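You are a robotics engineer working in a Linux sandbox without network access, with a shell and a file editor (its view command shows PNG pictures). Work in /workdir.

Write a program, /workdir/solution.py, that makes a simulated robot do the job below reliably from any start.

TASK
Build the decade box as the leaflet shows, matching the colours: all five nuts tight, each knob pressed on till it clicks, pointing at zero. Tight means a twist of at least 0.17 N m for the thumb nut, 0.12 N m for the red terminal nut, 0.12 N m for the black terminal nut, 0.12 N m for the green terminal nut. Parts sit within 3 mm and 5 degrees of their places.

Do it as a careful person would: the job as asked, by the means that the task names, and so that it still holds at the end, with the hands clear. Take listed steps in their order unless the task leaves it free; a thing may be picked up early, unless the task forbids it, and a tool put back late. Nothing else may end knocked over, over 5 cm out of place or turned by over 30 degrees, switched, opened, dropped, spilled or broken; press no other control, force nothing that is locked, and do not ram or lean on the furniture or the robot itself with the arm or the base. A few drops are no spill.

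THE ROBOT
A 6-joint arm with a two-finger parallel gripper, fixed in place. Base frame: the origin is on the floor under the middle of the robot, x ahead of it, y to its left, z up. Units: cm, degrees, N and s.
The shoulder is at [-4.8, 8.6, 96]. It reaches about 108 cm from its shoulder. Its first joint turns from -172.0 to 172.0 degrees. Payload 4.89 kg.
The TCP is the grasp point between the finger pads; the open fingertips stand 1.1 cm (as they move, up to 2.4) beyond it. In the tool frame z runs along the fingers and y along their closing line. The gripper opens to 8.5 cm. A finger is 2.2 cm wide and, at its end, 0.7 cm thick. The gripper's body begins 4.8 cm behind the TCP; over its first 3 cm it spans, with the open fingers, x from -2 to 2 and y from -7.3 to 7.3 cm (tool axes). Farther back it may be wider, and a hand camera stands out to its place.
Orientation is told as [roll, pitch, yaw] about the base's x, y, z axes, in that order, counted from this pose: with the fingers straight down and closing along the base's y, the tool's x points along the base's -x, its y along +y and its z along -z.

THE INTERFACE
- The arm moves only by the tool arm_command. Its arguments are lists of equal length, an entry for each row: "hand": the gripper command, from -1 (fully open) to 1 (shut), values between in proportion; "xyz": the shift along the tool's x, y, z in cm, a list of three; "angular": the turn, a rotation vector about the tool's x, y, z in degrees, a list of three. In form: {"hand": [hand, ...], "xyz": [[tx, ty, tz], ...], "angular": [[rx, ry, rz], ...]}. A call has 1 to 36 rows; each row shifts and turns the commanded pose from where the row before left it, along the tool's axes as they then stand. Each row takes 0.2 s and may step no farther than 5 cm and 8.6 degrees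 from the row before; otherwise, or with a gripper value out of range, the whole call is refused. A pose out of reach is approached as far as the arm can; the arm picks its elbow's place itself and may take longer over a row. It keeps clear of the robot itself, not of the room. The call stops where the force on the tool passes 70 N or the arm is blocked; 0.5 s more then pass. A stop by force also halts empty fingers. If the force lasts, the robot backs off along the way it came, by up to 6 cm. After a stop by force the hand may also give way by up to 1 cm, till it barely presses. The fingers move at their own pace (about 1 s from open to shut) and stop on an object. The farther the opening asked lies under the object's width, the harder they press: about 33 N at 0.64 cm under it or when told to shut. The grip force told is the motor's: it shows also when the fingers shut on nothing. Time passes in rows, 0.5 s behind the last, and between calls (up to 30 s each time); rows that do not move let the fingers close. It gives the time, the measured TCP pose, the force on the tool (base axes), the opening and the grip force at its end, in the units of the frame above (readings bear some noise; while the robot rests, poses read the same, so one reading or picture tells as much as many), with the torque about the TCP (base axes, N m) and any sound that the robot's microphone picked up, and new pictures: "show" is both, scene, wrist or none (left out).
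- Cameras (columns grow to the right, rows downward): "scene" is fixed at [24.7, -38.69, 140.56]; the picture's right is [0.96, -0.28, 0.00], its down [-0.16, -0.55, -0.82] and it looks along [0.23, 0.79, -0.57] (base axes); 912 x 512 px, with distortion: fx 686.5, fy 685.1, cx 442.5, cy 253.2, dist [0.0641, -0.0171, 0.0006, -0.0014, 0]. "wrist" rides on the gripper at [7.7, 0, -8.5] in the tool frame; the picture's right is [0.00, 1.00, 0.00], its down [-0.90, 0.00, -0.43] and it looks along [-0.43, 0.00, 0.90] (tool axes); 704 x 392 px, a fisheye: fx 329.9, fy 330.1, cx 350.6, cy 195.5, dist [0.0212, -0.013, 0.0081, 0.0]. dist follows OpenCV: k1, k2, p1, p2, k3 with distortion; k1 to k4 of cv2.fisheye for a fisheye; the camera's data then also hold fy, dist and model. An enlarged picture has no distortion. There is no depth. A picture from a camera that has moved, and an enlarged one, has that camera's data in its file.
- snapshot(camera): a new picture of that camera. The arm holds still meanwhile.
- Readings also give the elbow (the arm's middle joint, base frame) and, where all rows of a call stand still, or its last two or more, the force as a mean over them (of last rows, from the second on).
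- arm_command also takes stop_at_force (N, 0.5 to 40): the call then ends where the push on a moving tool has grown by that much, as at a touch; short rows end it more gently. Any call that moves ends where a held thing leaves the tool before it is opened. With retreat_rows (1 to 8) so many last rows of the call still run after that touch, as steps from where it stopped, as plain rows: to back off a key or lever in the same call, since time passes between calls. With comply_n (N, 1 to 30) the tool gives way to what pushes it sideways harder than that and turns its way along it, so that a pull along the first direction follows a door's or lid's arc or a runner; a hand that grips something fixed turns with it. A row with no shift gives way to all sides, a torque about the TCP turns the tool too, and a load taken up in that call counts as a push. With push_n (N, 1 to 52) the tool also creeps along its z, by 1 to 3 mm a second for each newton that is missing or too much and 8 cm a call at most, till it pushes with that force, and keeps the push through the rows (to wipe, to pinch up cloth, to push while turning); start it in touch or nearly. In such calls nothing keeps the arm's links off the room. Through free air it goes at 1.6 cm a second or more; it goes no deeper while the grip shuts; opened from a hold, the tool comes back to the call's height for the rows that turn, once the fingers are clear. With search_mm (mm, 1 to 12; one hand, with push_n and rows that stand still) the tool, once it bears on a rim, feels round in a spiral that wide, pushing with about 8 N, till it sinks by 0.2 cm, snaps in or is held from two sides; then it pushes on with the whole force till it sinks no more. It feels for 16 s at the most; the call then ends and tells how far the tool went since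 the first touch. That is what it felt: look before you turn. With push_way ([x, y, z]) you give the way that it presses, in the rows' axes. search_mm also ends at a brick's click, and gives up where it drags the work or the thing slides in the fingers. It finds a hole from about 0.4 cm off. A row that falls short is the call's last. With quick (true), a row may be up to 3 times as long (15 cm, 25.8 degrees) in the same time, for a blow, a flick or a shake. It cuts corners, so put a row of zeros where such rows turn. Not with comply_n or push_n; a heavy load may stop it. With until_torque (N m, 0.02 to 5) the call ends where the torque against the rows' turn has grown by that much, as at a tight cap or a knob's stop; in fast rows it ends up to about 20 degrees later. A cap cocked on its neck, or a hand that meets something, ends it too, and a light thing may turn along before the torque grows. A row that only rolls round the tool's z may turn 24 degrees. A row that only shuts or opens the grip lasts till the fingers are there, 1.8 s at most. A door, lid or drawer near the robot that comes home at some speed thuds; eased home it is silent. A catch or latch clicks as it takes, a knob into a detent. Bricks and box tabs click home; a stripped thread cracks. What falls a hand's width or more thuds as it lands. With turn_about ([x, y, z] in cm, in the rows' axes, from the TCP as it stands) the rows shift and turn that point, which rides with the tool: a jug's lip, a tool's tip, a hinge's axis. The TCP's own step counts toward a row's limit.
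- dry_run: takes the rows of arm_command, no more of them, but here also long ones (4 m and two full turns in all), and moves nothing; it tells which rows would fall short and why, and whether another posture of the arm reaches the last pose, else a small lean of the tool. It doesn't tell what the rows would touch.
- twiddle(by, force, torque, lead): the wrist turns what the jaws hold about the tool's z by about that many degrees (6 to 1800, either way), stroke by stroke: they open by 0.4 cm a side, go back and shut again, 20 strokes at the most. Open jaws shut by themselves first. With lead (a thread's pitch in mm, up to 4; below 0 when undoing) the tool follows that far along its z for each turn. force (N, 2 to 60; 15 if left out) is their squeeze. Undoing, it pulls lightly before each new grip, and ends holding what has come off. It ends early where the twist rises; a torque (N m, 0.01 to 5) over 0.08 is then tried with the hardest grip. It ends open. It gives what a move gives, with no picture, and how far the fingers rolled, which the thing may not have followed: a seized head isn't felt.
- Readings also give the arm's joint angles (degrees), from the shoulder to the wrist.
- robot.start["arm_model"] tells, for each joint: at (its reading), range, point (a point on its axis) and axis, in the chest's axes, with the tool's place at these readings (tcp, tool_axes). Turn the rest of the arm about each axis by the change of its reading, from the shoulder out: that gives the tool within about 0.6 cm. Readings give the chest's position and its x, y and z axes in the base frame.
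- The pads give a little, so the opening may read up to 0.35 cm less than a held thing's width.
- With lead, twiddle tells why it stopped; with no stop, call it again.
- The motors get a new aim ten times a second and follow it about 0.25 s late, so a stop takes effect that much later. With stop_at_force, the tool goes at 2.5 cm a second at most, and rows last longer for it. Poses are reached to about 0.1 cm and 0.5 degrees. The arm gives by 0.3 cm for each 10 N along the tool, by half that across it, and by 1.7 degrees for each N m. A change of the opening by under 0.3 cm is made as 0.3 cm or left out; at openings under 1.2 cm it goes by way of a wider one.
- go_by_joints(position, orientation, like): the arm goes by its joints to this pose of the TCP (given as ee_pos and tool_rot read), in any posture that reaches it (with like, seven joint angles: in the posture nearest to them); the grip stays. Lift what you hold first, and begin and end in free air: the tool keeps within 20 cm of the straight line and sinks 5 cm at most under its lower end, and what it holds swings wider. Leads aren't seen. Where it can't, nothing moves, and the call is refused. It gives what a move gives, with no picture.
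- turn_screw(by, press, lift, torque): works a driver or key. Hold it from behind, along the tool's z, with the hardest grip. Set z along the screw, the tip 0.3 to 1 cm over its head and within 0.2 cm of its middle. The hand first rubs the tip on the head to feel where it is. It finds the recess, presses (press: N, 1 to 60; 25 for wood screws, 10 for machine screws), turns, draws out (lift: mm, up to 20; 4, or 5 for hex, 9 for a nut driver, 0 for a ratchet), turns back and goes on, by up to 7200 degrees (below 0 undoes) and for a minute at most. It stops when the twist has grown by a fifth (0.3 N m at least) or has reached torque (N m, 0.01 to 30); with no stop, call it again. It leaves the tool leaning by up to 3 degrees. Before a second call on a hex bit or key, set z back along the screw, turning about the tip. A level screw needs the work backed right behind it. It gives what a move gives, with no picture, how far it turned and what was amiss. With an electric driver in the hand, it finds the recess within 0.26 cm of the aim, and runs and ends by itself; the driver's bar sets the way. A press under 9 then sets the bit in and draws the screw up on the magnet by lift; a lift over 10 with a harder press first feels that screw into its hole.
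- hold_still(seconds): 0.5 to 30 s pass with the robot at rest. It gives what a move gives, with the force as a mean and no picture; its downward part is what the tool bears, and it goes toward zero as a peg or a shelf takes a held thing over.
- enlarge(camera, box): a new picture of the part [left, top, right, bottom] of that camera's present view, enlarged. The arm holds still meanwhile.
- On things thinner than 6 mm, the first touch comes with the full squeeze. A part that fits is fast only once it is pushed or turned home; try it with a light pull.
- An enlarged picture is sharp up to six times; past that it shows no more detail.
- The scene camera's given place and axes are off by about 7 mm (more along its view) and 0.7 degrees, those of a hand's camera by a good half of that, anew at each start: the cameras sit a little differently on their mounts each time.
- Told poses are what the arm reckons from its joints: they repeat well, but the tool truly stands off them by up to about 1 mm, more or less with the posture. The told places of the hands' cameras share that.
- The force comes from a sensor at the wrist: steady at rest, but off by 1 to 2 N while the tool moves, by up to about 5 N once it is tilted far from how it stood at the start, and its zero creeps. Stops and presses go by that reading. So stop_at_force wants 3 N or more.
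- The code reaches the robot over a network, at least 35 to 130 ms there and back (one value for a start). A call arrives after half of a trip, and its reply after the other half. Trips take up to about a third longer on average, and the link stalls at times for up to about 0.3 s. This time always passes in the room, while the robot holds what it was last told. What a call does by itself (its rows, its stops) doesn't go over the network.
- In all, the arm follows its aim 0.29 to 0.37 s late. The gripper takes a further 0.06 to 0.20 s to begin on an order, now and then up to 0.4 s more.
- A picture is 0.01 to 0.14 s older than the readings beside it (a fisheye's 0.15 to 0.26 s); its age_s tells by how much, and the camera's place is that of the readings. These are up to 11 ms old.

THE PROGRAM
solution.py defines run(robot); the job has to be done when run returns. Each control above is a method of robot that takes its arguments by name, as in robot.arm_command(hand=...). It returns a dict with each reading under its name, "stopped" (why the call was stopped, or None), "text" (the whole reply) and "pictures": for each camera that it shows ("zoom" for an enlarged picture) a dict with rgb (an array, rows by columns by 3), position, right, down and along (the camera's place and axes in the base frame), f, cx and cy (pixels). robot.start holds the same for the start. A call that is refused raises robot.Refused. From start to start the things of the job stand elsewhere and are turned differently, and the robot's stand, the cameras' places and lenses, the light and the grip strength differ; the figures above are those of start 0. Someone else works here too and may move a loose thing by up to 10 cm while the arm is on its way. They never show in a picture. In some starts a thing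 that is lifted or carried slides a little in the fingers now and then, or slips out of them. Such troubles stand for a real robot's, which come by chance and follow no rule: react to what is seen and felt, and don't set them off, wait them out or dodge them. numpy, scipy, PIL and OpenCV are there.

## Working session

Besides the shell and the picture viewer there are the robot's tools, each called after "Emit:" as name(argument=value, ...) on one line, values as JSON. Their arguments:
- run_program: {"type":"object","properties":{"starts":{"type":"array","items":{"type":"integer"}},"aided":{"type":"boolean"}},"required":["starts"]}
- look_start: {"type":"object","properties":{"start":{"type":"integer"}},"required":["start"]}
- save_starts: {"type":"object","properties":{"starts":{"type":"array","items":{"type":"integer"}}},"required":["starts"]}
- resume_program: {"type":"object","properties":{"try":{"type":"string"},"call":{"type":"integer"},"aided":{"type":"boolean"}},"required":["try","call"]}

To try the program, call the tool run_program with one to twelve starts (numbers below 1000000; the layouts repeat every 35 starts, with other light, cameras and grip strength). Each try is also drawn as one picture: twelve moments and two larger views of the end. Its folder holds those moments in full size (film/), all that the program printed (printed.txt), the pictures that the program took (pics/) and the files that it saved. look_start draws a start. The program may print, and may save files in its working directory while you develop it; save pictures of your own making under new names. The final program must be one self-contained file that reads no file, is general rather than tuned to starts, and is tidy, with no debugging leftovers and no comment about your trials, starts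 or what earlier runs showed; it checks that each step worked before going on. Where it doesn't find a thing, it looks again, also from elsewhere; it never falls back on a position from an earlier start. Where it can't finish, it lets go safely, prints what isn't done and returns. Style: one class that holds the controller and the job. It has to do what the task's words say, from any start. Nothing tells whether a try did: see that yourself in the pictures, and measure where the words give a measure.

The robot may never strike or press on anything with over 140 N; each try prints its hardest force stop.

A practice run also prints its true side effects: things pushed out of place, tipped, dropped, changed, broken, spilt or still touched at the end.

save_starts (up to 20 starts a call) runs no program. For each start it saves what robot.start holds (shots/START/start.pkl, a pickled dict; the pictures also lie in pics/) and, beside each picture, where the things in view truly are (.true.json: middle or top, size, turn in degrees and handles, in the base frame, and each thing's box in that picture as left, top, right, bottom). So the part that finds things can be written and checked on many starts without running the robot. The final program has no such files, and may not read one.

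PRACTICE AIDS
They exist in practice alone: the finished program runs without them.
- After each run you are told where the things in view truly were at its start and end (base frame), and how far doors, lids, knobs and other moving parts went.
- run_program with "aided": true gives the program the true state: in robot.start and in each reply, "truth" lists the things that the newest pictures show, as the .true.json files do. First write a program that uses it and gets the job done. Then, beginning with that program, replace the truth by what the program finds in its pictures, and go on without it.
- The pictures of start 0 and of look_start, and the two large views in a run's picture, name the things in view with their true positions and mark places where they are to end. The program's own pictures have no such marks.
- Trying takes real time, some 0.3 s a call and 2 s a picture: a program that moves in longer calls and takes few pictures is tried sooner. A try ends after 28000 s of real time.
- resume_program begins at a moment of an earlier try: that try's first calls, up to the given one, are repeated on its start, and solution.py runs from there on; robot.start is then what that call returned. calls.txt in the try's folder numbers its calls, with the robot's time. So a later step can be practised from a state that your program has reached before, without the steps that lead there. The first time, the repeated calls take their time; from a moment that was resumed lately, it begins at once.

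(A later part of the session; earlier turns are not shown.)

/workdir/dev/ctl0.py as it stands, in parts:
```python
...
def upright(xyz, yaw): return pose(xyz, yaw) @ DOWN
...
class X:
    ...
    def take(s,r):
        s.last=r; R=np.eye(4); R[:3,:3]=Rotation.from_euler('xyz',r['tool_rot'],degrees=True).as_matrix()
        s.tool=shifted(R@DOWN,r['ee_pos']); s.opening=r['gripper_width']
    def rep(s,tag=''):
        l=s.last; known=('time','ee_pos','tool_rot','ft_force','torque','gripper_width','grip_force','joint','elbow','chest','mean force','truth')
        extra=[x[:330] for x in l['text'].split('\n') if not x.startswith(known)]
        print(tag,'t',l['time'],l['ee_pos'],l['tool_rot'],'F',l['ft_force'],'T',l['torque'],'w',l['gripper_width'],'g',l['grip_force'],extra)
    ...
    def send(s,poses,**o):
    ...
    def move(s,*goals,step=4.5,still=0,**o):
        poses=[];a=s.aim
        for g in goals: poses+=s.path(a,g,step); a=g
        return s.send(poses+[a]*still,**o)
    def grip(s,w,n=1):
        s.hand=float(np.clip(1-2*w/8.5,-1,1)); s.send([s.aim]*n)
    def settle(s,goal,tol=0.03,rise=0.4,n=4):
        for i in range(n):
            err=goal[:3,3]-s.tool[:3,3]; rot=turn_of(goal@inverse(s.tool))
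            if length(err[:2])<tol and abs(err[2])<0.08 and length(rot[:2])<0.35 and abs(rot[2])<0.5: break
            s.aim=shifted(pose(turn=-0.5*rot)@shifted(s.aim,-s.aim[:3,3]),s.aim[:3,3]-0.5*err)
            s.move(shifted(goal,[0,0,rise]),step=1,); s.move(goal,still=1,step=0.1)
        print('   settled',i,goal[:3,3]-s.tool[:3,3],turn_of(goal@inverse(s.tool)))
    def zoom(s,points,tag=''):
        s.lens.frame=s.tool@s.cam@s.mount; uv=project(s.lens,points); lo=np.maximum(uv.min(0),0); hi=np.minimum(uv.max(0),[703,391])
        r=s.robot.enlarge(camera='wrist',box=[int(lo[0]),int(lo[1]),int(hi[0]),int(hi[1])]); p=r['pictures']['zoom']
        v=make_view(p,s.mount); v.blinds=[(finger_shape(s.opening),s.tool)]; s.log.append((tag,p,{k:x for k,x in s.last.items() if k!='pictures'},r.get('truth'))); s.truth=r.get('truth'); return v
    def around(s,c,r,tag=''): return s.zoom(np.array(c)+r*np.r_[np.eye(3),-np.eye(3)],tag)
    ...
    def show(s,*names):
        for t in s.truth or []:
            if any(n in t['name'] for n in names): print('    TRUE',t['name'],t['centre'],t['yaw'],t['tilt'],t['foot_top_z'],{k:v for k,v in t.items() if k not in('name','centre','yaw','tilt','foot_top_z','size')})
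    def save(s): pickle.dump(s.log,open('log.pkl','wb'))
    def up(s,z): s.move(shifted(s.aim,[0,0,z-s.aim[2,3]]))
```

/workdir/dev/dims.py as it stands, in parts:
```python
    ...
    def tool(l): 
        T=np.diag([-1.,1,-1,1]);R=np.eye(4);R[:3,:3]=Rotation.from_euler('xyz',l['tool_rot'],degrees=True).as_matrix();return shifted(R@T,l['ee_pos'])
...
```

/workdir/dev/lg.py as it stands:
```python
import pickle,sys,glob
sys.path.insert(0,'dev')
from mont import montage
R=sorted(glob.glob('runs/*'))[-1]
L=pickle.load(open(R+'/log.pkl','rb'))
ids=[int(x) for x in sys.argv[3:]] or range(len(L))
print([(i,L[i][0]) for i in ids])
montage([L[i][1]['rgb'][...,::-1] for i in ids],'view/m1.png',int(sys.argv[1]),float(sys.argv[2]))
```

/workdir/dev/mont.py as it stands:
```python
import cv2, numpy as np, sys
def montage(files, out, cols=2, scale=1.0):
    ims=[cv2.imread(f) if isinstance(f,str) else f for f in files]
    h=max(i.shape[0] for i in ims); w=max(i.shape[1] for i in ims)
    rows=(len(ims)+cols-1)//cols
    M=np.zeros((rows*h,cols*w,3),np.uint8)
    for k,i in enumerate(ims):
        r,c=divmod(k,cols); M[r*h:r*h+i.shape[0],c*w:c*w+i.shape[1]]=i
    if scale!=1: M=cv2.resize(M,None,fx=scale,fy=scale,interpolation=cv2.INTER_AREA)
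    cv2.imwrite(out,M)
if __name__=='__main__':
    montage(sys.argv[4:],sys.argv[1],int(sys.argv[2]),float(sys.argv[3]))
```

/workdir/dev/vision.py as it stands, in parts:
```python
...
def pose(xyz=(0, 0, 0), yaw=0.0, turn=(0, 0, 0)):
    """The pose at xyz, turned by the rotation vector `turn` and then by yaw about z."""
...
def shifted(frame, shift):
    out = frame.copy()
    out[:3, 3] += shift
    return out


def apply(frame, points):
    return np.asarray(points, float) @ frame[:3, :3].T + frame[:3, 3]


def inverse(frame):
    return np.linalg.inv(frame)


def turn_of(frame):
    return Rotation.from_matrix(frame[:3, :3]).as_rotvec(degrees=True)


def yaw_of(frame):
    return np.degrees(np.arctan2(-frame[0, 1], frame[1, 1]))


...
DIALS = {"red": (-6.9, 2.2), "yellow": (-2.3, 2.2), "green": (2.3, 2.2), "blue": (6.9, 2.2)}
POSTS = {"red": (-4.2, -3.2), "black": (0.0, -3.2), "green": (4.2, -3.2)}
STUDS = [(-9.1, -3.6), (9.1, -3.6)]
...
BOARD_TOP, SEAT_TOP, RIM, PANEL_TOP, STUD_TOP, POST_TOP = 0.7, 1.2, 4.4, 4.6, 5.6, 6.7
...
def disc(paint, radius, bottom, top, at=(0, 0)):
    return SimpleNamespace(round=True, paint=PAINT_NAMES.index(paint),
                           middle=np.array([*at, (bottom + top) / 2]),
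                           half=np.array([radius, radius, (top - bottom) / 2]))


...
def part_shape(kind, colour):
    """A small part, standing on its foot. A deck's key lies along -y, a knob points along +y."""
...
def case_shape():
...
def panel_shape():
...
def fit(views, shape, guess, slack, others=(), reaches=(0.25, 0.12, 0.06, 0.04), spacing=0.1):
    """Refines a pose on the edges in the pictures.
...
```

View /workdir/start0/pics/000_scene.png

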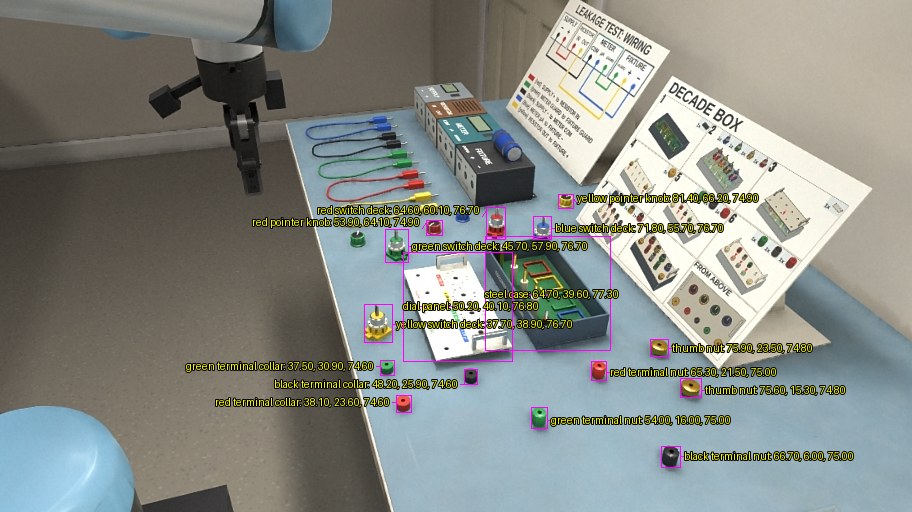

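```bash
cd /workdir; cat > dev/e6.py <<'EOF'
def run(robot):
    s=X(robot)
    try: go(s)
    finally: s.save()
def go(s):
    s.take(s.robot.hold_still(seconds=0.5)); s.aim=s.tool.copy()
    case=pose([64.73,39.6,74],-89.7); ps=panel_shape(); cs=case_shape()
    for c,(x,y) in DIALS.items(): cs+= [disc('metal',0.297,4.2,5.95,(x,y))]
    panel=pose([50.242,40.031,82.32],-91.92,[-0.04,-0.54,0]); held=inverse(s.tool)@panel
    corners=[[x,y,0.2] for x in(-11,0,11) for y in(-5.6,5.6)]
    def look(tag):
        nonlocal held,case
        v=s.zoom(np.r_[apply(s.tool@held,corners),apply(case,corners)],tag)
        r=fit([v],ps,s.tool@held,[.5,.5,.5,3,3,3],spacing=.2)
        d=inverse(s.tool@held)@r.pose; held=inverse(s.tool)@r.pose
        r2=fit([v],cs,case,[1,1,0,0,0,3],[(ps,r.pose)],spacing=.2); e=inverse(case)@r2.pose
        rel=inverse(r2.pose)@r.pose
        print(tag,'held change',d[:3,3],turn_of(d),r.share,'case change',e[:3,3],turn_of(e),r2.share,sum(len(x.local) for x in r2.edges),'rel',rel[:3,3],turn_of(rel)); s.show('panel','case')
        return r2
    r=look('start'); case=r.pose
    goal=case@pose([0,0,POST_TOP+0.5])@inverse(held)
    s.move(shifted(goal,[0,0,1.0]),step=2); s.move(goal,step=0.2,still=2); s.settle(goal); look('hover')
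    goal=case@pose([0,0,RIM])@inverse(held)
    s.move(shifted(goal,[0,0,-0.3]),step=0.15,stop_at_force=4); s.rep('insert'); print('  off',s.tool[:3,3]-goal[:3,3]); look('in')
    s.grip(2.0,2); s.rep('open'); s.up(88); s.send([s.aim]*2); held=inverse(s.tool)@case@pose([0,0,RIM]); look('released')
    # thumb nut
    sh=part_shape('thumb','brass')
    g=pose([75.6,15.3,74]); yaw=0
    s.move(upright([*g[:2,3],86],yaw),still=2); s.grip(3.6)
    v=s.around(g[:3,3]+[0,0,1],2.0,'thumb'); r=fit([v],sh,g,[1,1,0,0,0,0]); print('thumb',r.pose[:3,3],r.share)
    G=upright(r.pose[:3,3]+[0,0,0.62+2.42],yaw)
    s.move(shifted(G,[0,0,1.5])); s.move(G,step=0.2,stop_at_force=6); s.grip(0,2); s.rep('grip')
    held=inverse(s.tool)@r.pose
    s.up(87); s.send([s.aim]*2)
    v=s.around(apply(s.tool@held,[0,0,1]),2.0,'held'); r=fit([v],sh,s.tool@held,[.5,.5,0,0,0,0]); print('held',(inverse(s.tool)@r.pose)[:3,3],r.share)
    r6=fit([v],sh,s.tool@held,[.5,.5,.5,5,5,0]); d=inverse(s.tool@held)@r6.pose; print('held6',d[:3,3],turn_of(d),r6.share)
    held=inverse(s.tool)@r.pose
    stud=apply(case,[*STUDS[1],STUD_TOP]); goal=pose(stud+[0,0,0.5])@inverse(held)
    s.move(shifted(goal,[0,0,87-goal[2,3]]),still=2)
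    v=s.zoom(apply(case@pose([0,0,RIM]),corners),'panel'); r=fit([v],ps,case@pose([0,0,RIM]),[.5,.5,0,0,0,2],[(sh,s.tool@held)],spacing=.2); print('panel',r.pose[:3,3],yaw_of(r.pose),r.share)
    s.move(shifted(goal,[0,0,0.6])); s.move(goal,step=0.1,still=1); s.settle(goal)
    s.around(stud,2.0,'hover')
    s.move(shifted(goal,[0,0,-1.2]),step=0.1,stop_at_force=3); s.rep('touch'); print(' nut foot',apply(s.tool@held,[0,0,0])-stud)
    s.around(stud,2.0,'touch'); s.show('thumb')
EOF
cat dev/vision.py dev/ctl0.py dev/e6.py > solution.py
```

```text
(no output)
```

Emit:
resume_program(try="008_start0", call=109, aided=true)

```text
start 0: the program ran to its end; ended at 194 s after 33 calls; force stops 0; side effects: db nut2 is still touched; picture: runs/009_start0/film.png
truly, at the start (base frame, cm): steel case middle [64.7, 39.6, 77.3], turned -90.0 degrees; red switch deck middle [64.6, 60.1, 76.7], turned -29.0 degrees; yellow switch deck middle [37.7, 38.9, 76.7], turned -62.0 degrees; green switch deck middle [45.7, 57.9, 76.7], turned 26.0 degrees; blue switch deck middle [71.8, 55.7, 76.7], turned 153.0 degrees; dial panel middle [50.2, 40.1, 76.8], turned -92.0 degrees; red terminal collar middle [38.1, 23.6, 74.6], turned -117.0 degrees; black terminal collar middle [48.2, 25.9, 74.6], turned 51.0 degrees; green terminal collar middle [37.5, 30.9, 74.6], turned 41.0 degrees; thumb nut middle [75.9, 23.5, 74.8], turned 126.0 degrees; thumb nut middle [75.6, 15.3, 74.8], turned -77.0 degrees; red terminal nut middle [65.3, 21.5, 75.0], turned -167.0 degrees; black terminal nut middle [66.7, 6.0, 75.0], turned -116.0 degrees; green terminal nut middle [54.0, 16.0, 75.0], turned 54.0 degrees; red pointer knob middle [53.9, 64.1, 74.9], turned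 125.0 degrees; yellow pointer knob middle [81.4, 66.2, 74.9], turned -65.0 degrees
truly, at the end (base frame, cm): steel case middle [64.7, 39.6, 77.3], turned -90.0 degrees; red switch deck middle [66.6, 46.5, 77.4], turned -90.0 degrees; blue switch deck middle [66.6, 32.7, 77.4], turned -90.0 degrees; dial panel middle [64.3, 38.8, 82.7], turned -91.0 degrees; red terminal collar middle [38.1, 23.6, 74.6], turned -117.0 degrees; black terminal collar middle [48.2, 25.9, 74.6], turned 51.0 degrees; green terminal collar middle [37.5, 30.9, 74.6], turned 41.0 degrees; thumb nut middle [75.9, 23.5, 74.8], turned 126.0 degrees; thumb nut middle [60.7, 30.0, 80.8], turned -77.0 degrees; red terminal nut middle [65.3, 21.5, 75.0], turned -167.0 degrees; black terminal nut middle [66.7, 6.0, 75.0], turned -116.0 degrees; green terminal nut middle [54.0, 16.0, 75.0], turned 54.0 degrees; red pointer knob middle [53.9, 64.1, 74.9], turned 125.0 degrees; green pointer knob middle [39.7, 64.0, 74.9], turned -18.0 degrees; blue pointer knob middle [60.4, 66.8, 74.9], turned -64.0 degrees; panel rest middle [50.2, 40.1, 74.7], turned -92.0 degrees
] [ 0.     0.    -0.131] 0.8536585365853658 41 rel [ -0.932 -14.035   8.301] [-0.047 -0.544 -2.071]
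    TRUE steel case [64.7, 39.6, 77.3] -90.0 0 [74.0, 80.7] {}
    TRUE dial panel [50.2, 40.1, 83.7] -92.0 1 [82.2, 85.2] {}
   settled 2 [-0.017  0.015 -0.007] [-0.155 -0.038 -0.131]
hover held change [ 0.035 -0.004  0.007] [ 0.026 -0.093 -0.086] 0.9688013136288999 case change [0.257 0.026 0.   ] [0.    0.    0.471] 0.7748344370860927 151 rel [-0.214 -0.036  7.242] [-0.011  0.062 -0.427]
    TRUE steel case [64.7, 39.6, 77.3] -90.0 0 [74.0, 80.7] {}
    TRUE dial panel [64.3, 39.2, 82.6] -90.0 0 [81.2, 84.0] {}
insert t 169.1 [64.87, 29.05, 83.47] [0.6, -0.1, 0.3] F [0.1, -0.5, -0.2] T [-0.08, 0.05, 0.02] w 0.59 g 31.8 ["stopped in row 7: the force on the tool changed by as much as was asked; the commanded pose now lies on the row's line, as far along as the tool got"]
  off [0.007 0.024 2.191]
in held change [-0.022 -0.042  0.084] [-0.214  0.21   0.13 ] 0.9852700490998363 case change [-0.879  0.106  0.   ] [ 0.    0.   -0.47] 0.7833333333333333 120 rel [ 0.827 -0.143  6.704] [-0.227  0.372  0.645]
    TRUE steel case [64.7, 39.6, 77.3] -90.0 0 [74.0, 80.7] {}
    TRUE dial panel [64.2, 39.2, 82.1] -90.0 0 [80.6, 83.6] {}
open t 171.1 [64.87, 29.04, 83.48] [0.6, -0.1, 0.3] F [0.3, 0.1, 0.2] T [-0.01, 0.01, 0.01] w 1.99 g 0.0 []
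released held change [0.028 0.2   0.13 ] [ 0.904 -1.931  0.005] 0.2246153846153846 case change [-0.195  0.051  0.   ] [0.   0.   0.25] 0.5704697986577181 298 rel [0.223 0.147 4.53 ] [ 0.9   -1.933 -0.245]
    TRUE steel case [64.7, 39.6, 77.3] -90.0 0 [74.0, 80.7] {}
    TRUE dial panel [64.4, 39.2, 81.8] -90.0 7 [79.7, 83.8] {}
thumb [75.649 15.255 74.   ] 0.9924242424242424
grip t 181.8 [75.63, 15.26, 77.1] [-0.1, -0.3, -0.2] F [0.7, 0.1, 0.8] T [-0.01, 0.09, 0.02] w 2.38 g 32.8 []
held [-0.01  -0.003  3.1  ] 0.9333333333333333
held6 [ 0.062 -0.004 -0.058] [ 0.055 -0.461  0.   ] 0.967032967032967
panel [63.986 38.873 78.4  ] -89.55319266008344 0.12627291242362526
   settled 1 [ 0.021  0.007 -0.01 ] [-0.1    0.1    0.099]
touch t 193.5 [60.66, 30.05, 83.11] [0.0, -0.4, -0.3] F [0.7, -0.4, 1.8] T [0.0, 0.06, 0.01] w 2.38 g 33.1 ["stopped in row 4: the force on the tool changed by as much as was asked; the commanded pose now lies on the row's line, as far along as the tool got"]
 nut foot [-0.026 -0.011  0.41 ]
    TRUE thumb nut [75.9, 23.5, 74.8] 126.0 0 [74.0, 75.6] {}
    TRUE thumb nut [60.7, 30.0, 80.8] -77.0 0 [80.0, 81.6] {}
```

```bash
cd /workdir; head -3 runs/009_start0/printed.txt; python3 dev/lg.py 3 0.7
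```

```text
start held change [-0.029  0.01  -0.019] [ 0.003 -0.005  0.018] 0.9868852459016394 case change [ 0.429 -0.442  0.   ] [ 0.     0.    -0.131] 0.8536585365853658 41 rel [ -0.932 -14.035   8.301] [-0.047 -0.544 -2.071]
    TRUE steel case [64.7, 39.6, 77.3] -90.0 0 [74.0, 80.7] {}
    TRUE dial panel [50.2, 40.1, 83.7] -92.0 1 [82.2, 85.2] {}
[(0, 'start'), (1, 'hover'), (2, 'in'), (3, 'released'), (4, 'thumb'), (5, 'held'), (6, 'panel'), (7, 'hover'), (8, 'touch')]
```

View /workdir/view/m1.png

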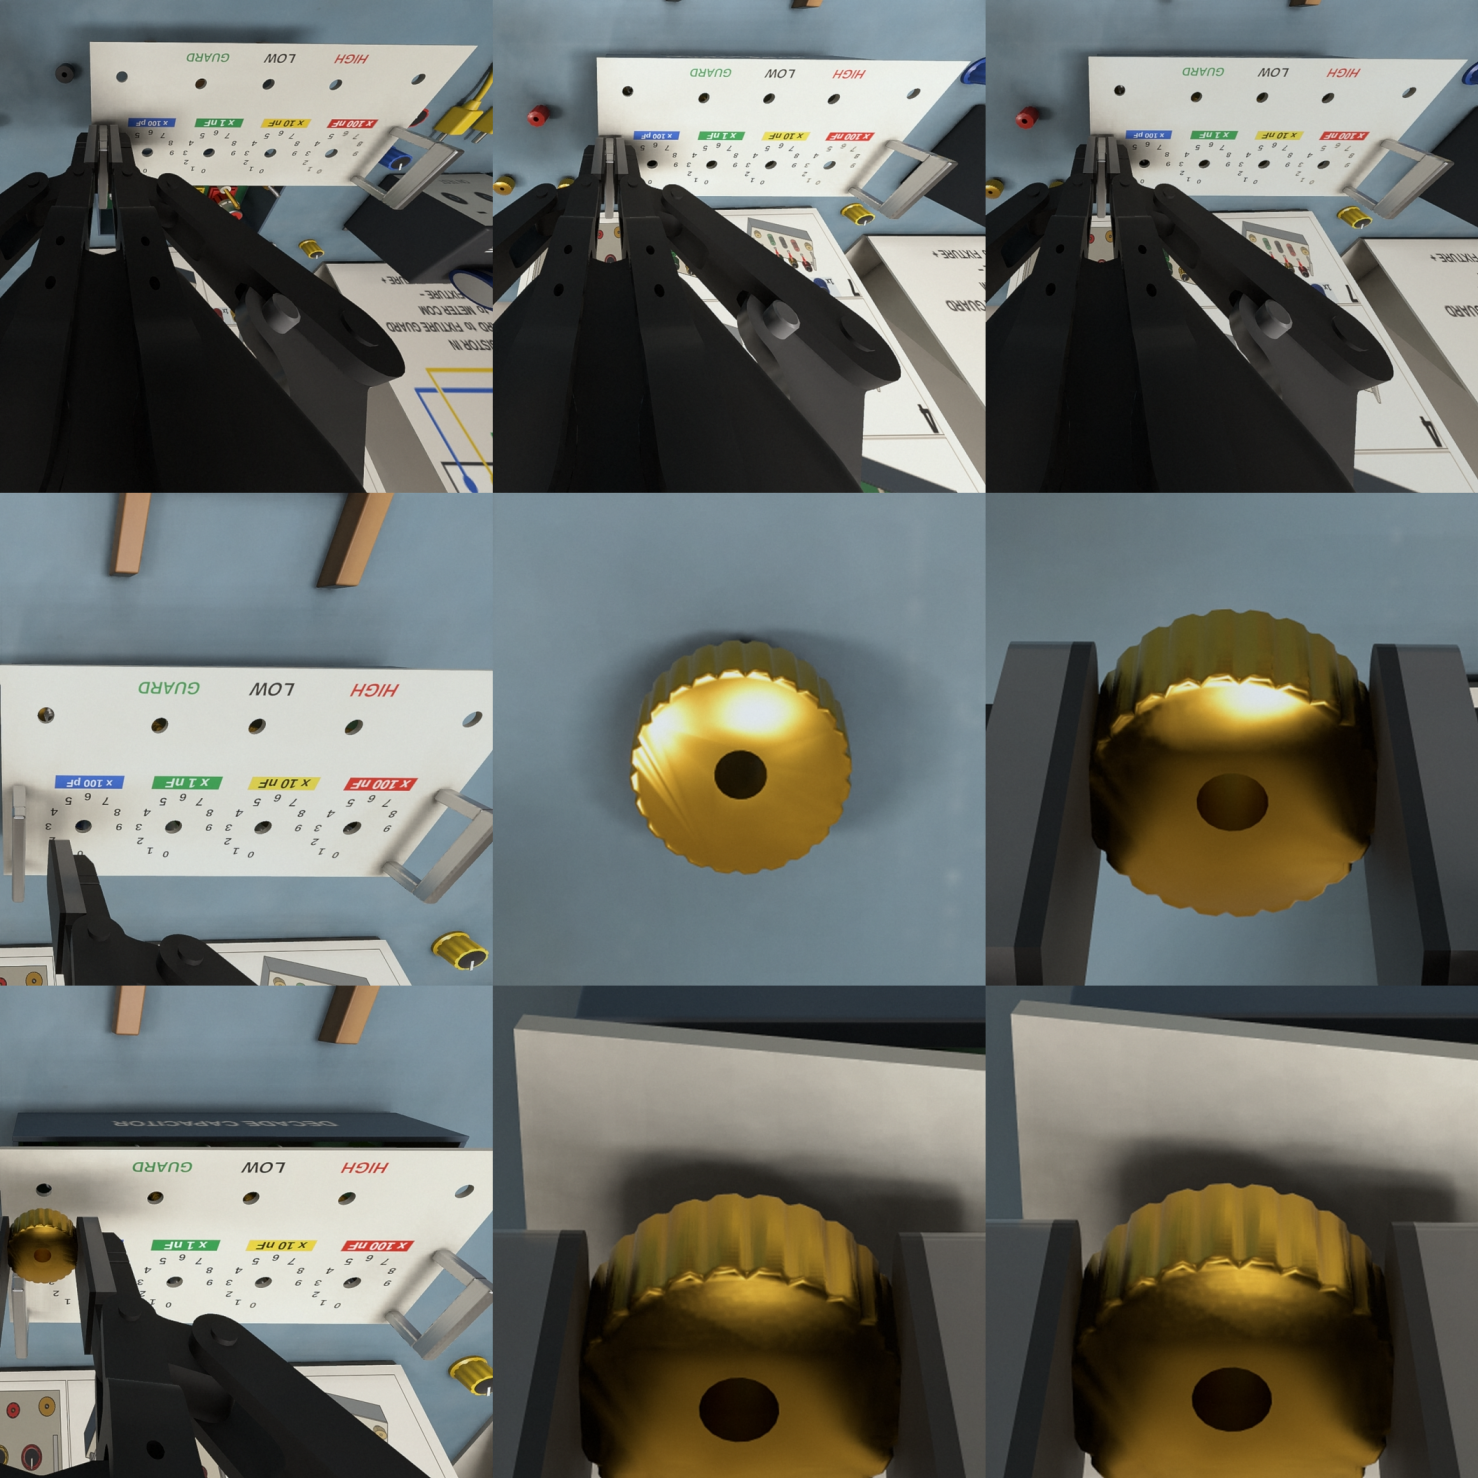

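```bash
cd /workdir; grep case runs/007_start0/printed.txt; sed -i "s/r=look('start'); case=r.pose/look('start')/" dev/e6.py; cat dev/vision.py dev/ctl0.py dev/e6.py > solution.py
```

```text
  case [64.795 39.6   74.021] -89.73077731746078 0.8933002481389578
    TRUE steel case [64.7, 39.6, 77.3] -90.0 0 [74.0, 80.7] {}
  case [64.718 39.567 73.994] -89.65878729910862 0.8635658914728682
    TRUE steel case [64.7, 39.6, 77.3] -90.0 0 [74.0, 80.7] {}
  case [64.729 39.613 73.999] -89.64717947505568 0.9139072847682119
    TRUE steel case [64.7, 39.6, 77.3] -90.0 0 [74.0, 80.7] {}
```

Emit:
resume_program(try="008_start0", call=109, aided=true)

```text
start 0: the program ran to its end; ended at 205 s after 39 calls; force stops 0; side effects: db nut2 is still touched; picture: runs/010_start0/film.png
truly, at the start (base frame, cm): steel case middle [64.7, 39.6, 77.3], turned -90.0 degrees; red switch deck middle [64.6, 60.1, 76.7], turned -29.0 degrees; yellow switch deck middle [37.7, 38.9, 76.7], turned -62.0 degrees; green switch deck middle [45.7, 57.9, 76.7], turned 26.0 degrees; blue switch deck middle [71.8, 55.7, 76.7], turned 153.0 degrees; dial panel middle [50.2, 40.1, 76.8], turned -92.0 degrees; red terminal collar middle [38.1, 23.6, 74.6], turned -117.0 degrees; black terminal collar middle [48.2, 25.9, 74.6], turned 51.0 degrees; green terminal collar middle [37.5, 30.9, 74.6], turned 41.0 degrees; thumb nut middle [75.9, 23.5, 74.8], turned 126.0 degrees; thumb nut middle [75.6, 15.3, 74.8], turned -77.0 degrees; red terminal nut middle [65.3, 21.5, 75.0], turned -167.0 degrees; black terminal nut middle [66.7, 6.0, 75.0], turned -116.0 degrees; green terminal nut middle [54.0, 16.0, 75.0], turned 54.0 degrees; red pointer knob middle [53.9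, 64.1, 74.9], turned 125.0 degrees; yellow pointer knob middle [81.4, 66.2, 74.9], turned -65.0 degrees
truly, at the end (base frame, cm): steel case middle [64.7, 39.6, 77.3], turned -90.0 degrees; red switch deck middle [66.6, 46.5, 77.4], turned -90.0 degrees; yellow switch deck middle [66.6, 41.9, 77.4], turned -90.0 degrees; blue switch deck middle [66.6, 32.7, 77.4], turned -90.0 degrees; dial panel middle [64.8, 39.6, 79.8], turned -90.0 degrees; red terminal collar middle [38.1, 23.6, 74.6], turned -117.0 degrees; black terminal collar middle [48.2, 25.9, 74.6], turned 51.0 degrees; green terminal collar middle [37.5, 30.9, 74.6], turned 41.0 degrees; thumb nut middle [75.9, 23.5, 74.8], turned 126.0 degrees; thumb nut middle [61.3, 30.5, 80.3], turned -78.0 degrees; red terminal nut middle [65.3, 21.5, 75.0], turned -167.0 degrees; black terminal nut middle [66.7, 6.0, 75.0], turned -116.0 degrees; green terminal nut middle [54.0, 16.0, 75.0], turned 54.0 degrees; red pointer knob middle [53.9, 64.1, 74.9], turned 125.0 degrees; yellow pointer knob middle [81.4, 66.2, 74.9], turned -65.0 degrees; green pointer knob middle [39.7, 64.0, 74.9], turned -18.0 degrees
.    -0.285] 0.8536585365853658 41 rel [ -0.894 -14.065   8.301] [-0.047 -0.54  -1.92 ]
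    TRUE steel case [64.7, 39.6, 77.3] -90.0 0 [74.0, 80.7] {}
    TRUE dial panel [50.2, 40.1, 83.7] -92.0 1 [82.2, 85.2] {}
   settled 2 [ 0.006 -0.022 -0.007] [-0.059 -0.038  0.103]
hover held change [ 0.035 -0.019  0.019] [-0.013 -0.059 -0.036] 0.9737274220032841 case change [ 0.087 -0.019  0.   ] [0.    0.    0.048] 0.9416666666666667 120 rel [-0.078  0.01   7.236] [-0.051 -0.    -0.188]
    TRUE steel case [64.7, 39.6, 77.3] -90.0 0 [74.0, 80.7] {}
    TRUE dial panel [64.7, 39.6, 82.6] -90.0 0 [81.2, 84.0] {}
insert t 171.8 [65.35, 29.47, 81.26] [0.4, -0.1, 0.2] F [0.8, 0.0, 0.6] T [-0.16, -0.08, 0.03] w 0.59 g 31.8 ["stopped in row 21: the force on the tool changed by as much as was asked; the commanded pose now lies on the row's line, as far along as the tool got"]
  off [ 0.02   0.009 -0.014]
in held change [-0.035 -0.008  0.038] [ 0.057 -0.076 -0.001] 0.9132569558101473 case change [ 0.099 -0.003  0.   ] [0.    0.    0.072] 0.7470817120622568 257 rel [-0.144  0.038  4.424] [ 0.006 -0.077 -0.212]
    TRUE steel case [64.7, 39.6, 77.3] -90.0 0 [74.0, 80.7] {}
    TRUE dial panel [64.8, 39.6, 79.8] -90.0 0 [78.4, 81.2] {}
open t 173.8 [65.35, 29.47, 81.26] [0.4, -0.2, 0.2] F [0.5, -0.1, 0.2] T [0.03, 0.04, 0.01] w 1.99 g 0.0 []
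released held change [-0.05   0.004  0.02 ] [-0.074 -0.057 -0.136] 0.8967551622418879 case change [ 0.075 -0.039  0.   ] [0.    0.    0.072] 0.9307359307359307 231 rel [-0.125  0.043  4.42 ] [-0.074 -0.057 -0.208]
    TRUE steel case [64.7, 39.6, 77.3] -90.0 0 [74.0, 80.7] {}
    TRUE dial panel [64.8, 39.6, 79.8] -90.0 0 [78.4, 81.2] {}
thumb [75.636 15.256 74.   ] 0.9924242424242424
grip t 184.7 [75.72, 15.33, 77.05] [0.1, -0.1, 0.2] F [0.2, 0.1, 0.4] T [0.03, -0.02, 0.01] w 2.38 g 32.5 []
held [ 0.194 -0.023  3.05 ] 0.8202247191011236
held6 [-0.002  0.051 -0.122] [-0.171 -0.181  0.   ] 0.9130434782608695
panel [64.766 39.666 78.4  ] -89.87264780659017 0.905587668593449
   settled 3 [-0.024 -0.03  -0.   ] [0.199 0.201 0.001]
touch t 205.3 [61.37, 30.52, 82.57] [-0.1, -0.3, 0.2] F [-0.3, -0.4, 0.6] T [0.04, 0.09, 0.01] w 2.38 g 32.5 ["stopped in row 8: the force on the tool changed by as much as was asked; the commanded pose now lies on the row's line, as far along as the tool got"]
 nut foot [ 0.014  0.009 -0.081]
    TRUE thumb nut [75.9, 23.5, 74.8] 126.0 0 [74.0, 75.6] {}
    TRUE thumb nut [61.3, 30.5, 80.3] -78.0 0 [79.5, 81.1] {}
```

```bash
cd /workdir; tail -4 runs/010_start0/calls.txt; cat > dev/e7.py <<'EOF'
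def run(robot):
    s=X(robot)
    try: go(s)
    finally: s.save()
def go(s):
    s.take(s.robot.hold_still(seconds=0.5)); s.aim=s.tool.copy()
    case=pose([64.73,39.6,74],-89.7); stud=apply(case,[*STUDS[1],STUD_TOP])
    goal=upright(stud+[0.085,0,3.05+0.4],0)
    s.move(shifted(s.aim,[0,0,0.6]),step=.3); s.move(goal,step=0.1,still=1); s.settle(goal)
    s.move(shifted(goal,[0,0,-1.4]),step=0.1,stop_at_force=4); s.rep('touch'); print('foot',s.tool[2,3]-3.05-74)
    s.around(stud,2.0,'touch'); s.show('thumb')
    for i in range(3):
        s.take(s.robot.arm_command(hand=[1]*5,xyz=[[0,0,0]]*5,angular=[[0,0,18]]*5,push_n=4,until_torque=0.3)); s.rep('turn'); print('foot',s.tool[2,3]-3.05-74,s.last['joint_angles'] if 'joint_angles' in s.last else list(s.last))
        s.around(stud,2.0,'turn'); s.show('thumb')
        if i==0:
            s.aim=s.tool.copy(); s.grip(3.2,1); s.move(s.aim@pose(yaw=-170)); s.grip(0,2); s.rep('regrip')
EOF
cat dev/vision.py dev/ctl0.py dev/e7.py > solution.py
```

```text
145 203.0 s arm_command
146 203.1 s enlarge
147 205.3 s arm_command
148 205.3 s enlarge
```

Emit:
resume_program(try="010_start0", call=147, aided=true)

```text
start 0: the program ran to its end; ended at 233 s after 20 calls; force stops 0; side effects: db nut2 is still touched; picture: runs/011_start0/film.png
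truly, at the start (base frame, cm): steel case middle [64.7, 39.6, 77.3], turned -90.0 degrees; red switch deck middle [64.6, 60.1, 76.7], turned -29.0 degrees; yellow switch deck middle [37.7, 38.9, 76.7], turned -62.0 degrees; green switch deck middle [45.7, 57.9, 76.7], turned 26.0 degrees; blue switch deck middle [71.8, 55.7, 76.7], turned 153.0 degrees; dial panel middle [50.2, 40.1, 76.8], turned -92.0 degrees; red terminal collar middle [38.1, 23.6, 74.6], turned -117.0 degrees; black terminal collar middle [48.2, 25.9, 74.6], turned 51.0 degrees; green terminal collar middle [37.5, 30.9, 74.6], turned 41.0 degrees; thumb nut middle [75.9, 23.5, 74.8], turned 126.0 degrees; thumb nut middle [75.6, 15.3, 74.8], turned -77.0 degrees; red terminal nut middle [65.3, 21.5, 75.0], turned -167.0 degrees; black terminal nut middle [66.7, 6.0, 75.0], turned -116.0 degrees; green terminal nut middle [54.0, 16.0, 75.0], turned 54.0 degrees; red pointer knob middle [53.9, 64.1, 74.9], turned 125.0 degrees; yellow pointer knob middle [81.4, 66.2, 74.9], turned -65.0 degrees
truly, at the end (base frame, cm): steel case middle [64.7, 39.6, 77.3], turned -90.0 degrees; red switch deck middle [66.6, 46.5, 77.4], turned -90.0 degrees; yellow switch deck middle [66.6, 41.9, 77.4], turned -90.0 degrees; green switch deck middle [66.6, 37.3, 77.4], turned -90.0 degrees; blue switch deck middle [66.6, 32.7, 77.4], turned -90.0 degrees; dial panel middle [64.8, 39.6, 79.8], turned -90.0 degrees; red terminal collar middle [38.1, 23.6, 74.6], turned -117.0 degrees; black terminal collar middle [48.2, 25.9, 74.6], turned 51.0 degrees; green terminal collar middle [37.5, 30.9, 74.6], turned 41.0 degrees; thumb nut middle [75.9, 23.5, 74.8], turned 126.0 degrees; thumb nut middle [61.1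, 30.5, 79.9], turned 12.0 degrees; red terminal nut middle [65.3, 21.5, 75.0], turned -167.0 degrees; black terminal nut middle [66.7, 6.0, 75.0], turned -116.0 degrees; green terminal nut middle [54.0, 16.0, 75.0], turned 54.0 degrees; red pointer knob middle [53.9, 64.1, 74.9], turned 125.0 degrees; green pointer knob middle [39.7, 64.0, 74.9], turned -18.0 degrees
   settled 3 [-0.007 -0.029 -0.02 ] [-0.1 -0.1 -0.2]
touch t 219.4 [61.27, 30.52, 82.18] [0.1, 0.1, 0.2] F [-0.2, -0.4, -1.8] T [0.04, -0.07, -0.01] w 2.38 g 33.2 ["stopped in row 11: the force on the tool changed by as much as was asked; the commanded pose now lies on the row's line, as far along as the tool got"]
foot 5.13000000000001
    TRUE thumb nut [75.9, 23.5, 74.8] 126.0 0 [74.0, 75.6] {}
    TRUE thumb nut [61.1, 30.5, 79.9] -78.0 0 [79.1, 80.7] {}
turn t 221.1 [61.17, 30.42, 82.16] [-0.1, 0.1, -90.1] F [-4.4, -2.9, 3.0] T [0.03, -0.01, 0.02] w 2.38 g 32.6 []
foot 5.109999999999999 ['stopped', 'text', 'time', 'ee_pos', 'tool_rot', 'ft_force', 'torque', 'gripper_width', 'grip_force', 'joint angles', 'elbow', "joints allow a turn about the tool's z of", 'chest position', 'chest axes', 'truth', 'pictures']
    TRUE thumb nut [75.9, 23.5, 74.8] 126.0 0 [74.0, 75.6] {}
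    TRUE thumb nut [61.1, 30.5, 79.9] -168.0 0 [79.1, 80.7] {}
regrip t 229.2 [61.17, 30.54, 82.04] [0.2, 0.0, 80.2] F [-3.4, 0.0, 0.8] T [0.05, 0.1, 0.03] w 2.42 g 32.9 []
turn t 230.8 [61.19, 30.51, 82.01] [0.2, 0.1, -9.7] F [-2.8, 0.2, 2.6] T [-0.02, 0.03, 0.02] w 2.42 g 32.9 []
foot 4.960000000000008 ['stopped', 'text', 'time', 'ee_pos', 'tool_rot', 'ft_force', 'torque', 'gripper_width', 'grip_force', 'joint angles', 'elbow', "joints allow a turn about the tool's z of", 'chest position', 'chest axes', 'truth', 'pictures']
    TRUE thumb nut [75.9, 23.5, 74.8] 126.0 0 [74.0, 75.6] {}
    TRUE thumb nut [61.1, 30.5, 79.9] 102.0 0 [79.1, 80.7] {}
turn t 232.5 [61.15, 30.49, 81.99] [0.2, 0.3, -99.7] F [-3.2, -0.4, 2.9] T [0.08, 0.04, 0.03] w 2.42 g 32.2 []
foot 4.939999999999998 ['stopped', 'text', 'time', 'ee_pos', 'tool_rot', 'ft_force', 'torque', 'gripper_width', 'grip_force', 'joint angles', 'elbow', "joints allow a turn about the tool's z of", 'chest position', 'chest axes', 'truth', 'pictures']
    TRUE thumb nut [75.9, 23.5, 74.8] 126.0 0 [74.0, 75.6] {}
    TRUE thumb nut [61.1, 30.5, 79.9] 12.0 0 [79.1, 80.7] {}
```

```bash
cd /workdir; cat runs/011_start0/printed.txt
```

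```text
   settled 3 [-0.007 -0.029 -0.02 ] [-0.1 -0.1 -0.2]
touch t 219.4 [61.27, 30.52, 82.18] [0.1, 0.1, 0.2] F [-0.2, -0.4, -1.8] T [0.04, -0.07, -0.01] w 2.38 g 33.2 ["stopped in row 11: the force on the tool changed by as much as was asked; the commanded pose now lies on the row's line, as far along as the tool got"]
foot 5.13000000000001
    TRUE thumb nut [75.9, 23.5, 74.8] 126.0 0 [74.0, 75.6] {}
    TRUE thumb nut [61.1, 30.5, 79.9] -78.0 0 [79.1, 80.7] {}
turn t 221.1 [61.17, 30.42, 82.16] [-0.1, 0.1, -90.1] F [-4.4, -2.9, 3.0] T [0.03, -0.01, 0.02] w 2.38 g 32.6 []
foot 5.109999999999999 ['stopped', 'text', 'time', 'ee_pos', 'tool_rot', 'ft_force', 'torque', 'gripper_width', 'grip_force', 'joint angles', 'elbow', "joints allow a turn about the tool's z of", 'chest position', 'chest axes', 'truth', 'pictures']
    TRUE thumb nut [75.9, 23.5, 74.8] 126.0 0 [74.0, 75.6] {}
    TRUE thumb nut [61.1, 30.5, 79.9] -168.0 0 [79.1, 80.7] {}
regrip t 229.2 [61.17, 30.54, 82.04] [0.2, 0.0, 80.2] F [-3.4, 0.0, 0.8] T [0.05, 0.1, 0.03] w 2.42 g 32.9 []
turn t 230.8 [61.19, 30.51, 82.01] [0.2, 0.1, -9.7] F [-2.8, 0.2, 2.6] T [-0.02, 0.03, 0.02] w 2.42 g 32.9 []
foot 4.960000000000008 ['stopped', 'text', 'time', 'ee_pos', 'tool_rot', 'ft_force', 'torque', 'gripper_width', 'grip_force', 'joint angles', 'elbow', "joints allow a turn about the tool's z of", 'chest position', 'chest axes', 'truth', 'pictures']
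    TRUE thumb nut [75.9, 23.5, 74.8] 126.0 0 [74.0, 75.6] {}
    TRUE thumb nut [61.1, 30.5, 79.9] 102.0 0 [79.1, 80.7] {}
turn t 232.5 [61.15, 30.49, 81.99] [0.2, 0.3, -99.7] F [-3.2, -0.4, 2.9] T [0.08, 0.04, 0.03] w 2.42 g 32.2 []
foot 4.939999999999998 ['stopped', 'text', 'time', 'ee_pos', 'tool_rot', 'ft_force', 'torque', 'gripper_width', 'grip_force', 'joint angles', 'elbow', "joints allow a turn about the tool's z of", 'chest position', 'chest axes', 'truth', 'pictures']
    TRUE thumb nut [75.9, 23.5, 74.8] 126.0 0 [74.0, 75.6] {}
    TRUE thumb nut [61.1, 30.5, 79.9] 12.0 0 [79.1, 80.7] {}
```

```bash
cd /workdir; tail -3 runs/011_start0/calls.txt; cat > dev/e8.py <<'EOF'
def run(robot):
    s=X(robot)
    try: go(s)
    finally: s.save()
def go(s):
    s.take(s.robot.hold_still(seconds=0.5)); s.aim=s.tool.copy()
    case=pose([64.73,39.6,74],-89.7); stud=apply(case,[*STUDS[1],STUD_TOP])
    s.grip(3.3,1); s.move(upright(stud+[0,0,2.45],-90),still=1); s.rep('start')
    for i in range(3):
        s.take(s.robot.twiddle(by=1800 if i else 360,force=15,torque=0.25,lead=0.8)); s.rep('twiddle'); print(s.last['text'][-900:] if i==0 else '', s.last['stopped'])
        s.around(stud,3.0,'turn'); s.show('thumb','case')
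        if s.last['stopped'] and i: break
EOF
cat dev/vision.py dev/ctl0.py dev/e8.py > solution.py
```

```text
165 230.9 s enlarge
166 232.5 s arm_command
167 232.6 s enlarge
```

Emit:
resume_program(try="011_start0", call=166, aided=true)

```text
start 0: the program ran to its end; ended at 389 s after 9 calls; force stops 0; side effects: none; picture: runs/012_start0/film.png
truly, at the start (base frame, cm): steel case middle [64.7, 39.6, 77.3], turned -90.0 degrees; red switch deck middle [64.6, 60.1, 76.7], turned -29.0 degrees; yellow switch deck middle [37.7, 38.9, 76.7], turned -62.0 degrees; green switch deck middle [45.7, 57.9, 76.7], turned 26.0 degrees; blue switch deck middle [71.8, 55.7, 76.7], turned 153.0 degrees; dial panel middle [50.2, 40.1, 76.8], turned -92.0 degrees; red terminal collar middle [38.1, 23.6, 74.6], turned -117.0 degrees; black terminal collar middle [48.2, 25.9, 74.6], turned 51.0 degrees; green terminal collar middle [37.5, 30.9, 74.6], turned 41.0 degrees; thumb nut middle [75.9, 23.5, 74.8], turned 126.0 degrees; thumb nut middle [75.6, 15.3, 74.8], turned -77.0 degrees; red terminal nut middle [65.3, 21.5, 75.0], turned -167.0 degrees; black terminal nut middle [66.7, 6.0, 75.0], turned -116.0 degrees; green terminal nut middle [54.0, 16.0, 75.0], turned 54.0 degrees; red pointer knob middle [53.9, 64.1, 74.9], turned 125.0 degrees; yellow pointer knob middle [81.4, 66.2, 74.9], turned -65.0 degrees
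truly, at the end (base frame, cm): steel case middle [64.7, 39.6, 77.3], turned -90.0 degrees; blue switch deck middle [66.5, 32.7, 77.4], turned -90.0 degrees; dial panel middle [64.7, 39.6, 79.8], turned -90.0 degrees; red terminal collar middle [38.1, 23.6, 74.6], turned -117.0 degrees; black terminal collar middle [48.2, 25.9, 74.6], turned 51.0 degrees; green terminal collar middle [37.5, 30.9, 74.6], turned 41.0 degrees; thumb nut middle [75.9, 23.5, 74.8], turned 126.0 degrees; thumb nut middle [61.1, 30.5, 79.4], turned -106.0 degrees; red terminal nut middle [65.3, 21.5, 75.0], turned -167.0 degrees; black terminal nut middle [66.7, 6.0, 75.0], turned -116.0 degrees; green terminal nut middle [54.0, 16.0, 75.0], turned 54.0 degrees; red pointer knob middle [53.9, 64.1, 74.9], turned 125.0 degrees; green pointer knob middle [39.7, 64.0, 74.9], turned -18.0 degrees; blue pointer knob middle [60.4, 66.8, 74.9], turned -64.0 degrees; panel rest middle [50.2, 40.1, 74.7], turned -92.0 degrees; decade box leaflet middle [90.8, 39.1, 87.3], turned -88.0 degrees
start t 236.5 [61.33, 30.48, 81.88] [-0.4, -0.3, -90.4] F [0.1, -0.4, 0.4] T [0.02, -0.02, 0.0] w 3.28 g 0.0 []
twiddle t 263.6 [61.18, 30.51, 81.84] [-0.5, 0.5, -90.1] F [0.5, 0.1, 0.3] T [-0.05, 0.03, 0.0] w 3.55 g 0.2 ['fingers rolled: 360.0', 'strokes: 3']
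time: 263.6
ee_pos: [61.18, 30.51, 81.84]
tool_rot: [-0.5, 0.5, -90.1]
ft_force: [0.5, 0.1, 0.3]
mean force: [0.22, 0.11, 0.23]
torque: [-0.05, 0.03, 0.0]
gripper_width: 3.55
grip_force: 0.2
joint angles: [16.4, 31.8, 0.0, 99.8, 131.3, 89.3, 106.5]
elbow: [27.3, 6.99, 132.09]
chest position: [-0.0, 0.0, 96.01]
chest axes: [[1.0, 0.0, 0.0], [0.0, 1.0, 0.0], [0.0, 0.0, 1.0]]
fingers rolled: 360.0
strokes: 3 None
    TRUE steel case [64.7, 39.6, 77.3] -90.0 0 [74.0, 80.7] {}
    TRUE thumb nut [75.9, 23.5, 74.8] 126.0 0 [74.0, 75.6] {}
    TRUE thumb nut [61.1, 30.5, 79.8] 12.0 0 [79.0, 80.6] {}
twiddle t 324.1 [61.15, 30.55, 81.83] [0.0, 0.1, -130.4] F [0.5, 0.1, 0.6] T [-0.03, 0.06, 0.0] w 3.55 g 0.0 ['fingers rolled: 940.0', 'strokes: 6']
 None
    TRUE steel case [64.7, 39.6, 77.3] -90.0 0 [74.0, 80.7] {}
    TRUE thumb nut [75.9, 23.5, 74.8] 126.0 0 [74.0, 75.6] {}
    TRUE thumb nut [61.1, 30.5, 79.6] 151.0 0 [78.8, 80.4] {}
twiddle t 389.4 [61.13, 30.55, 81.75] [0.0, 0.5, 13.8] F [0.4, -0.3, 0.3] T [0.05, 0.06, -0.03] w 3.55 g 0.1 ['fingers rolled: 630.0', 'strokes: 7', 'stopped: the twist at the wrist rose to the torque asked for']
 the twist at the wrist rose to the torque asked for
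    TRUE steel case [64.7, 39.6, 77.3] -90.0 0 [74.0, 80.7] {}
    TRUE thumb nut [75.9, 23.5, 74.8] 126.0 0 [74.0, 75.6] {}
    TRUE thumb nut [61.1, 30.5, 79.4] -106.0 0 [78.6, 80.2] {}
```

```bash
cd /workdir; cat runs/012_start0/printed.txt | cut -c1-600
```

```text
start t 236.5 [61.33, 30.48, 81.88] [-0.4, -0.3, -90.4] F [0.1, -0.4, 0.4] T [0.02, -0.02, 0.0] w 3.28 g 0.0 []
twiddle t 263.6 [61.18, 30.51, 81.84] [-0.5, 0.5, -90.1] F [0.5, 0.1, 0.3] T [-0.05, 0.03, 0.0] w 3.55 g 0.2 ['fingers rolled: 360.0', 'strokes: 3']
time: 263.6
ee_pos: [61.18, 30.51, 81.84]
tool_rot: [-0.5, 0.5, -90.1]
ft_force: [0.5, 0.1, 0.3]
mean force: [0.22, 0.11, 0.23]
torque: [-0.05, 0.03, 0.0]
gripper_width: 3.55
grip_force: 0.2
joint angles: [16.4, 31.8, 0.0, 99.8, 131.3, 89.3, 106.5]
elbow: [27.3, 6.99, 132.09]
chest position: [-0.0, 0.0, 96.01]
chest axes: [[1.0, 0.0, 0.0], [0.0, 1.0, 0.0], [0.0, 0.0, 1.0]]
fingers rolled: 360.0
strokes: 3 None
    TRUE steel case [64.7, 39.6, 77.3] -90.0 0 [74.0, 80.7] {}
    TRUE thumb nut [75.9, 23.5, 74.8] 126.0 0 [74.0, 75.6] {}
    TRUE thumb nut [61.1, 30.5, 79.8] 12.0 0 [79.0, 80.6] {}
twiddle t 324.1 [61.15, 30.55, 81.83] [0.0, 0.1, -130.4] F [0.5, 0.1, 0.6] T [-0.03, 0.06, 0.0] w 3.55 g 0.0 ['fingers rolled: 940.0', 'strokes: 6']
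 None
    TRUE steel case [64.7, 39.6, 77.3] -90.0 0 [74.0, 80.7] {}
    TRUE thumb nut [75.9, 23.5, 74.8] 126.0 0 [74.0, 75.6] {}
    TRUE thumb nut [61.1, 30.5, 79.6] 151.0 0 [78.8, 80.4] {}
twiddle t 389.4 [61.13, 30.55, 81.75] [0.0, 0.5, 13.8] F [0.4, -0.3, 0.3] T [0.05, 0.06, -0.03] w 3.55 g 0.1 ['fingers rolled: 630.0', 'strokes: 7', 'stopped: the twist at the wrist rose to the torque asked for']
 the twist at the wrist rose to the torque asked for
    TRUE steel case [64.7, 39.6, 77.3] -90.0 0 [74.0, 80.7] {}
    TRUE thumb nut [75.9, 23.5, 74.8] 126.0 0 [74.0, 75.6] {}
    TRUE thumb nut [61.1, 30.5, 79.4] -106.0 0 [78.6, 80.2] {}
```

```bash
cd /workdir
tail -3 runs/012_start0/calls.txt; cat > dev/e9.py <<'EOF'
def run(robot):
    s=X(robot)
    try: go(s)
    finally: s.save()
def go(s):
    s.take(s.robot.hold_still(seconds=0.5)); s.aim=s.tool.copy(); s.hand=1-2*3.55/8.5
    print({k:v for k,v in s.last.items() if 'allow' in k})
    case=pose([64.73,39.6,74],-89.7); ps=panel_shape()
    corners=[[x,y,0.2] for x in(-11,0,11) for y in(-5.6,5.6)]
    s.up(87)
    def do(kind,colour,xy,yaw0,pyaw,w,tip,at,top,foot):
        nonlocal case
        sh=part_shape(kind,colour); g=pose([*xy,74],yaw0)
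        s.move(upright([*g[:2,3],85],pyaw),still=2); s.grip(w+1.2)
        v=s.around(g[:3,3]+[0,0,1],2.0,kind); r=fit([v],sh,g,[1,1,0,0,0,10*(kind=='knob')]); print(kind,r.pose[:3,3],yaw_of(r.pose),r.share)
        G=upright(r.pose[:3,3]+[0,0,tip+2.42],pyaw)
        s.move(shifted(G,[0,0,1.5])); s.move(G,step=0.2,stop_at_force=6); s.grip(0,2); s.rep('grip')
        held=inverse(s.tool)@r.pose; held[1,3]=0
        def inhand(tag):
            v=s.around(apply(s.tool@held,[0,0,1]),1.8,tag); r=fit([v],sh,s.tool@held,[.5,.5,0,0,0,10*(kind=='knob')]); d=inverse(s.tool@held)@r.pose; print(tag,d[:3,3],turn_of(d),r.share)
            r6=fit([v],sh,s.tool@held,[.5,.5,.5,5,5,10*(kind=='knob')]); d=inverse(s.tool@held)@r6.pose; print(tag+'6',d[:3,3],turn_of(d),r6.share)
        inhand('grasped')
        s.up(87)
        def goal_of(z): return case@pose([*at,z])@inverse(held) if kind=='knob' else pose(apply(case,[*at,z]),yaw0)@inverse(held)
        goal=goal_of(top+0.4)
        s.move(shifted(goal,[0,0,87-goal[2,3]]),still=2)
        v=s.zoom(apply(case@pose([0,0,RIM]),corners),'panel'); r=fit([v],ps,case@pose([0,0,RIM]),[.5,.5,0,0,0,2],[(sh,s.tool@held)],spacing=.2); print('panel',r.pose[:3,3],yaw_of(r.pose),r.share)
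        inhand('held')
        s.move(shifted(goal,[0,0,0.6])); s.move(goal,step=0.1,still=1); s.settle(goal)
        s.move(goal_of(foot-0.3),step=0.1,stop_at_force=4); s.rep('touch'); print(' foot',apply(inverse(case)@s.tool@held,[0,0,0]))
        s.around(apply(case,[*at,top]),2.5,'touch'); s.show(colour)
        return held
    do('collar','black',(48.2,25.9),0,0,1.87,0.3,POSTS['black'],POST_TOP,PANEL_TOP)
    s.grip(2.8,2); s.up(87)
    held=do('knob','red',(53.9,64.1),125,35,2.45,0.5,DIALS['red'],6.0,PANEL_TOP)
    for i in range(6):
        s.move(shifted(s.aim,[0,0,-0.2]),step=0.1,still=2); s.rep('press'); print(' foot',apply(inverse(case)@s.tool@held,[0,0,0]))
        if 'click' in s.last['text']: break
    s.move(shifted(s.aim,[0,0,-0.2]),step=0.1,still=2); s.rep('press'); print(' foot',apply(inverse(case)@s.tool@held,[0,0,0]))
    s.move(shifted(s.tool,[0,0,0]),step=0.1,still=2); s.grip(3.3,2); s.up(87); s.around(apply(case,[*DIALS['red'],6]),3,'done'); s.show('red')
    held=do('nut','black',(66.7,6.0),0,0,1.77,0.8,POSTS['black'],POST_TOP,5.8)
EOF
cat dev/vision.py dev/ctl0.py dev/e9.py > solution.py
```

```text
173 324.1 s enlarge
174 389.4 s twiddle
175 389.4 s enlarge
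```

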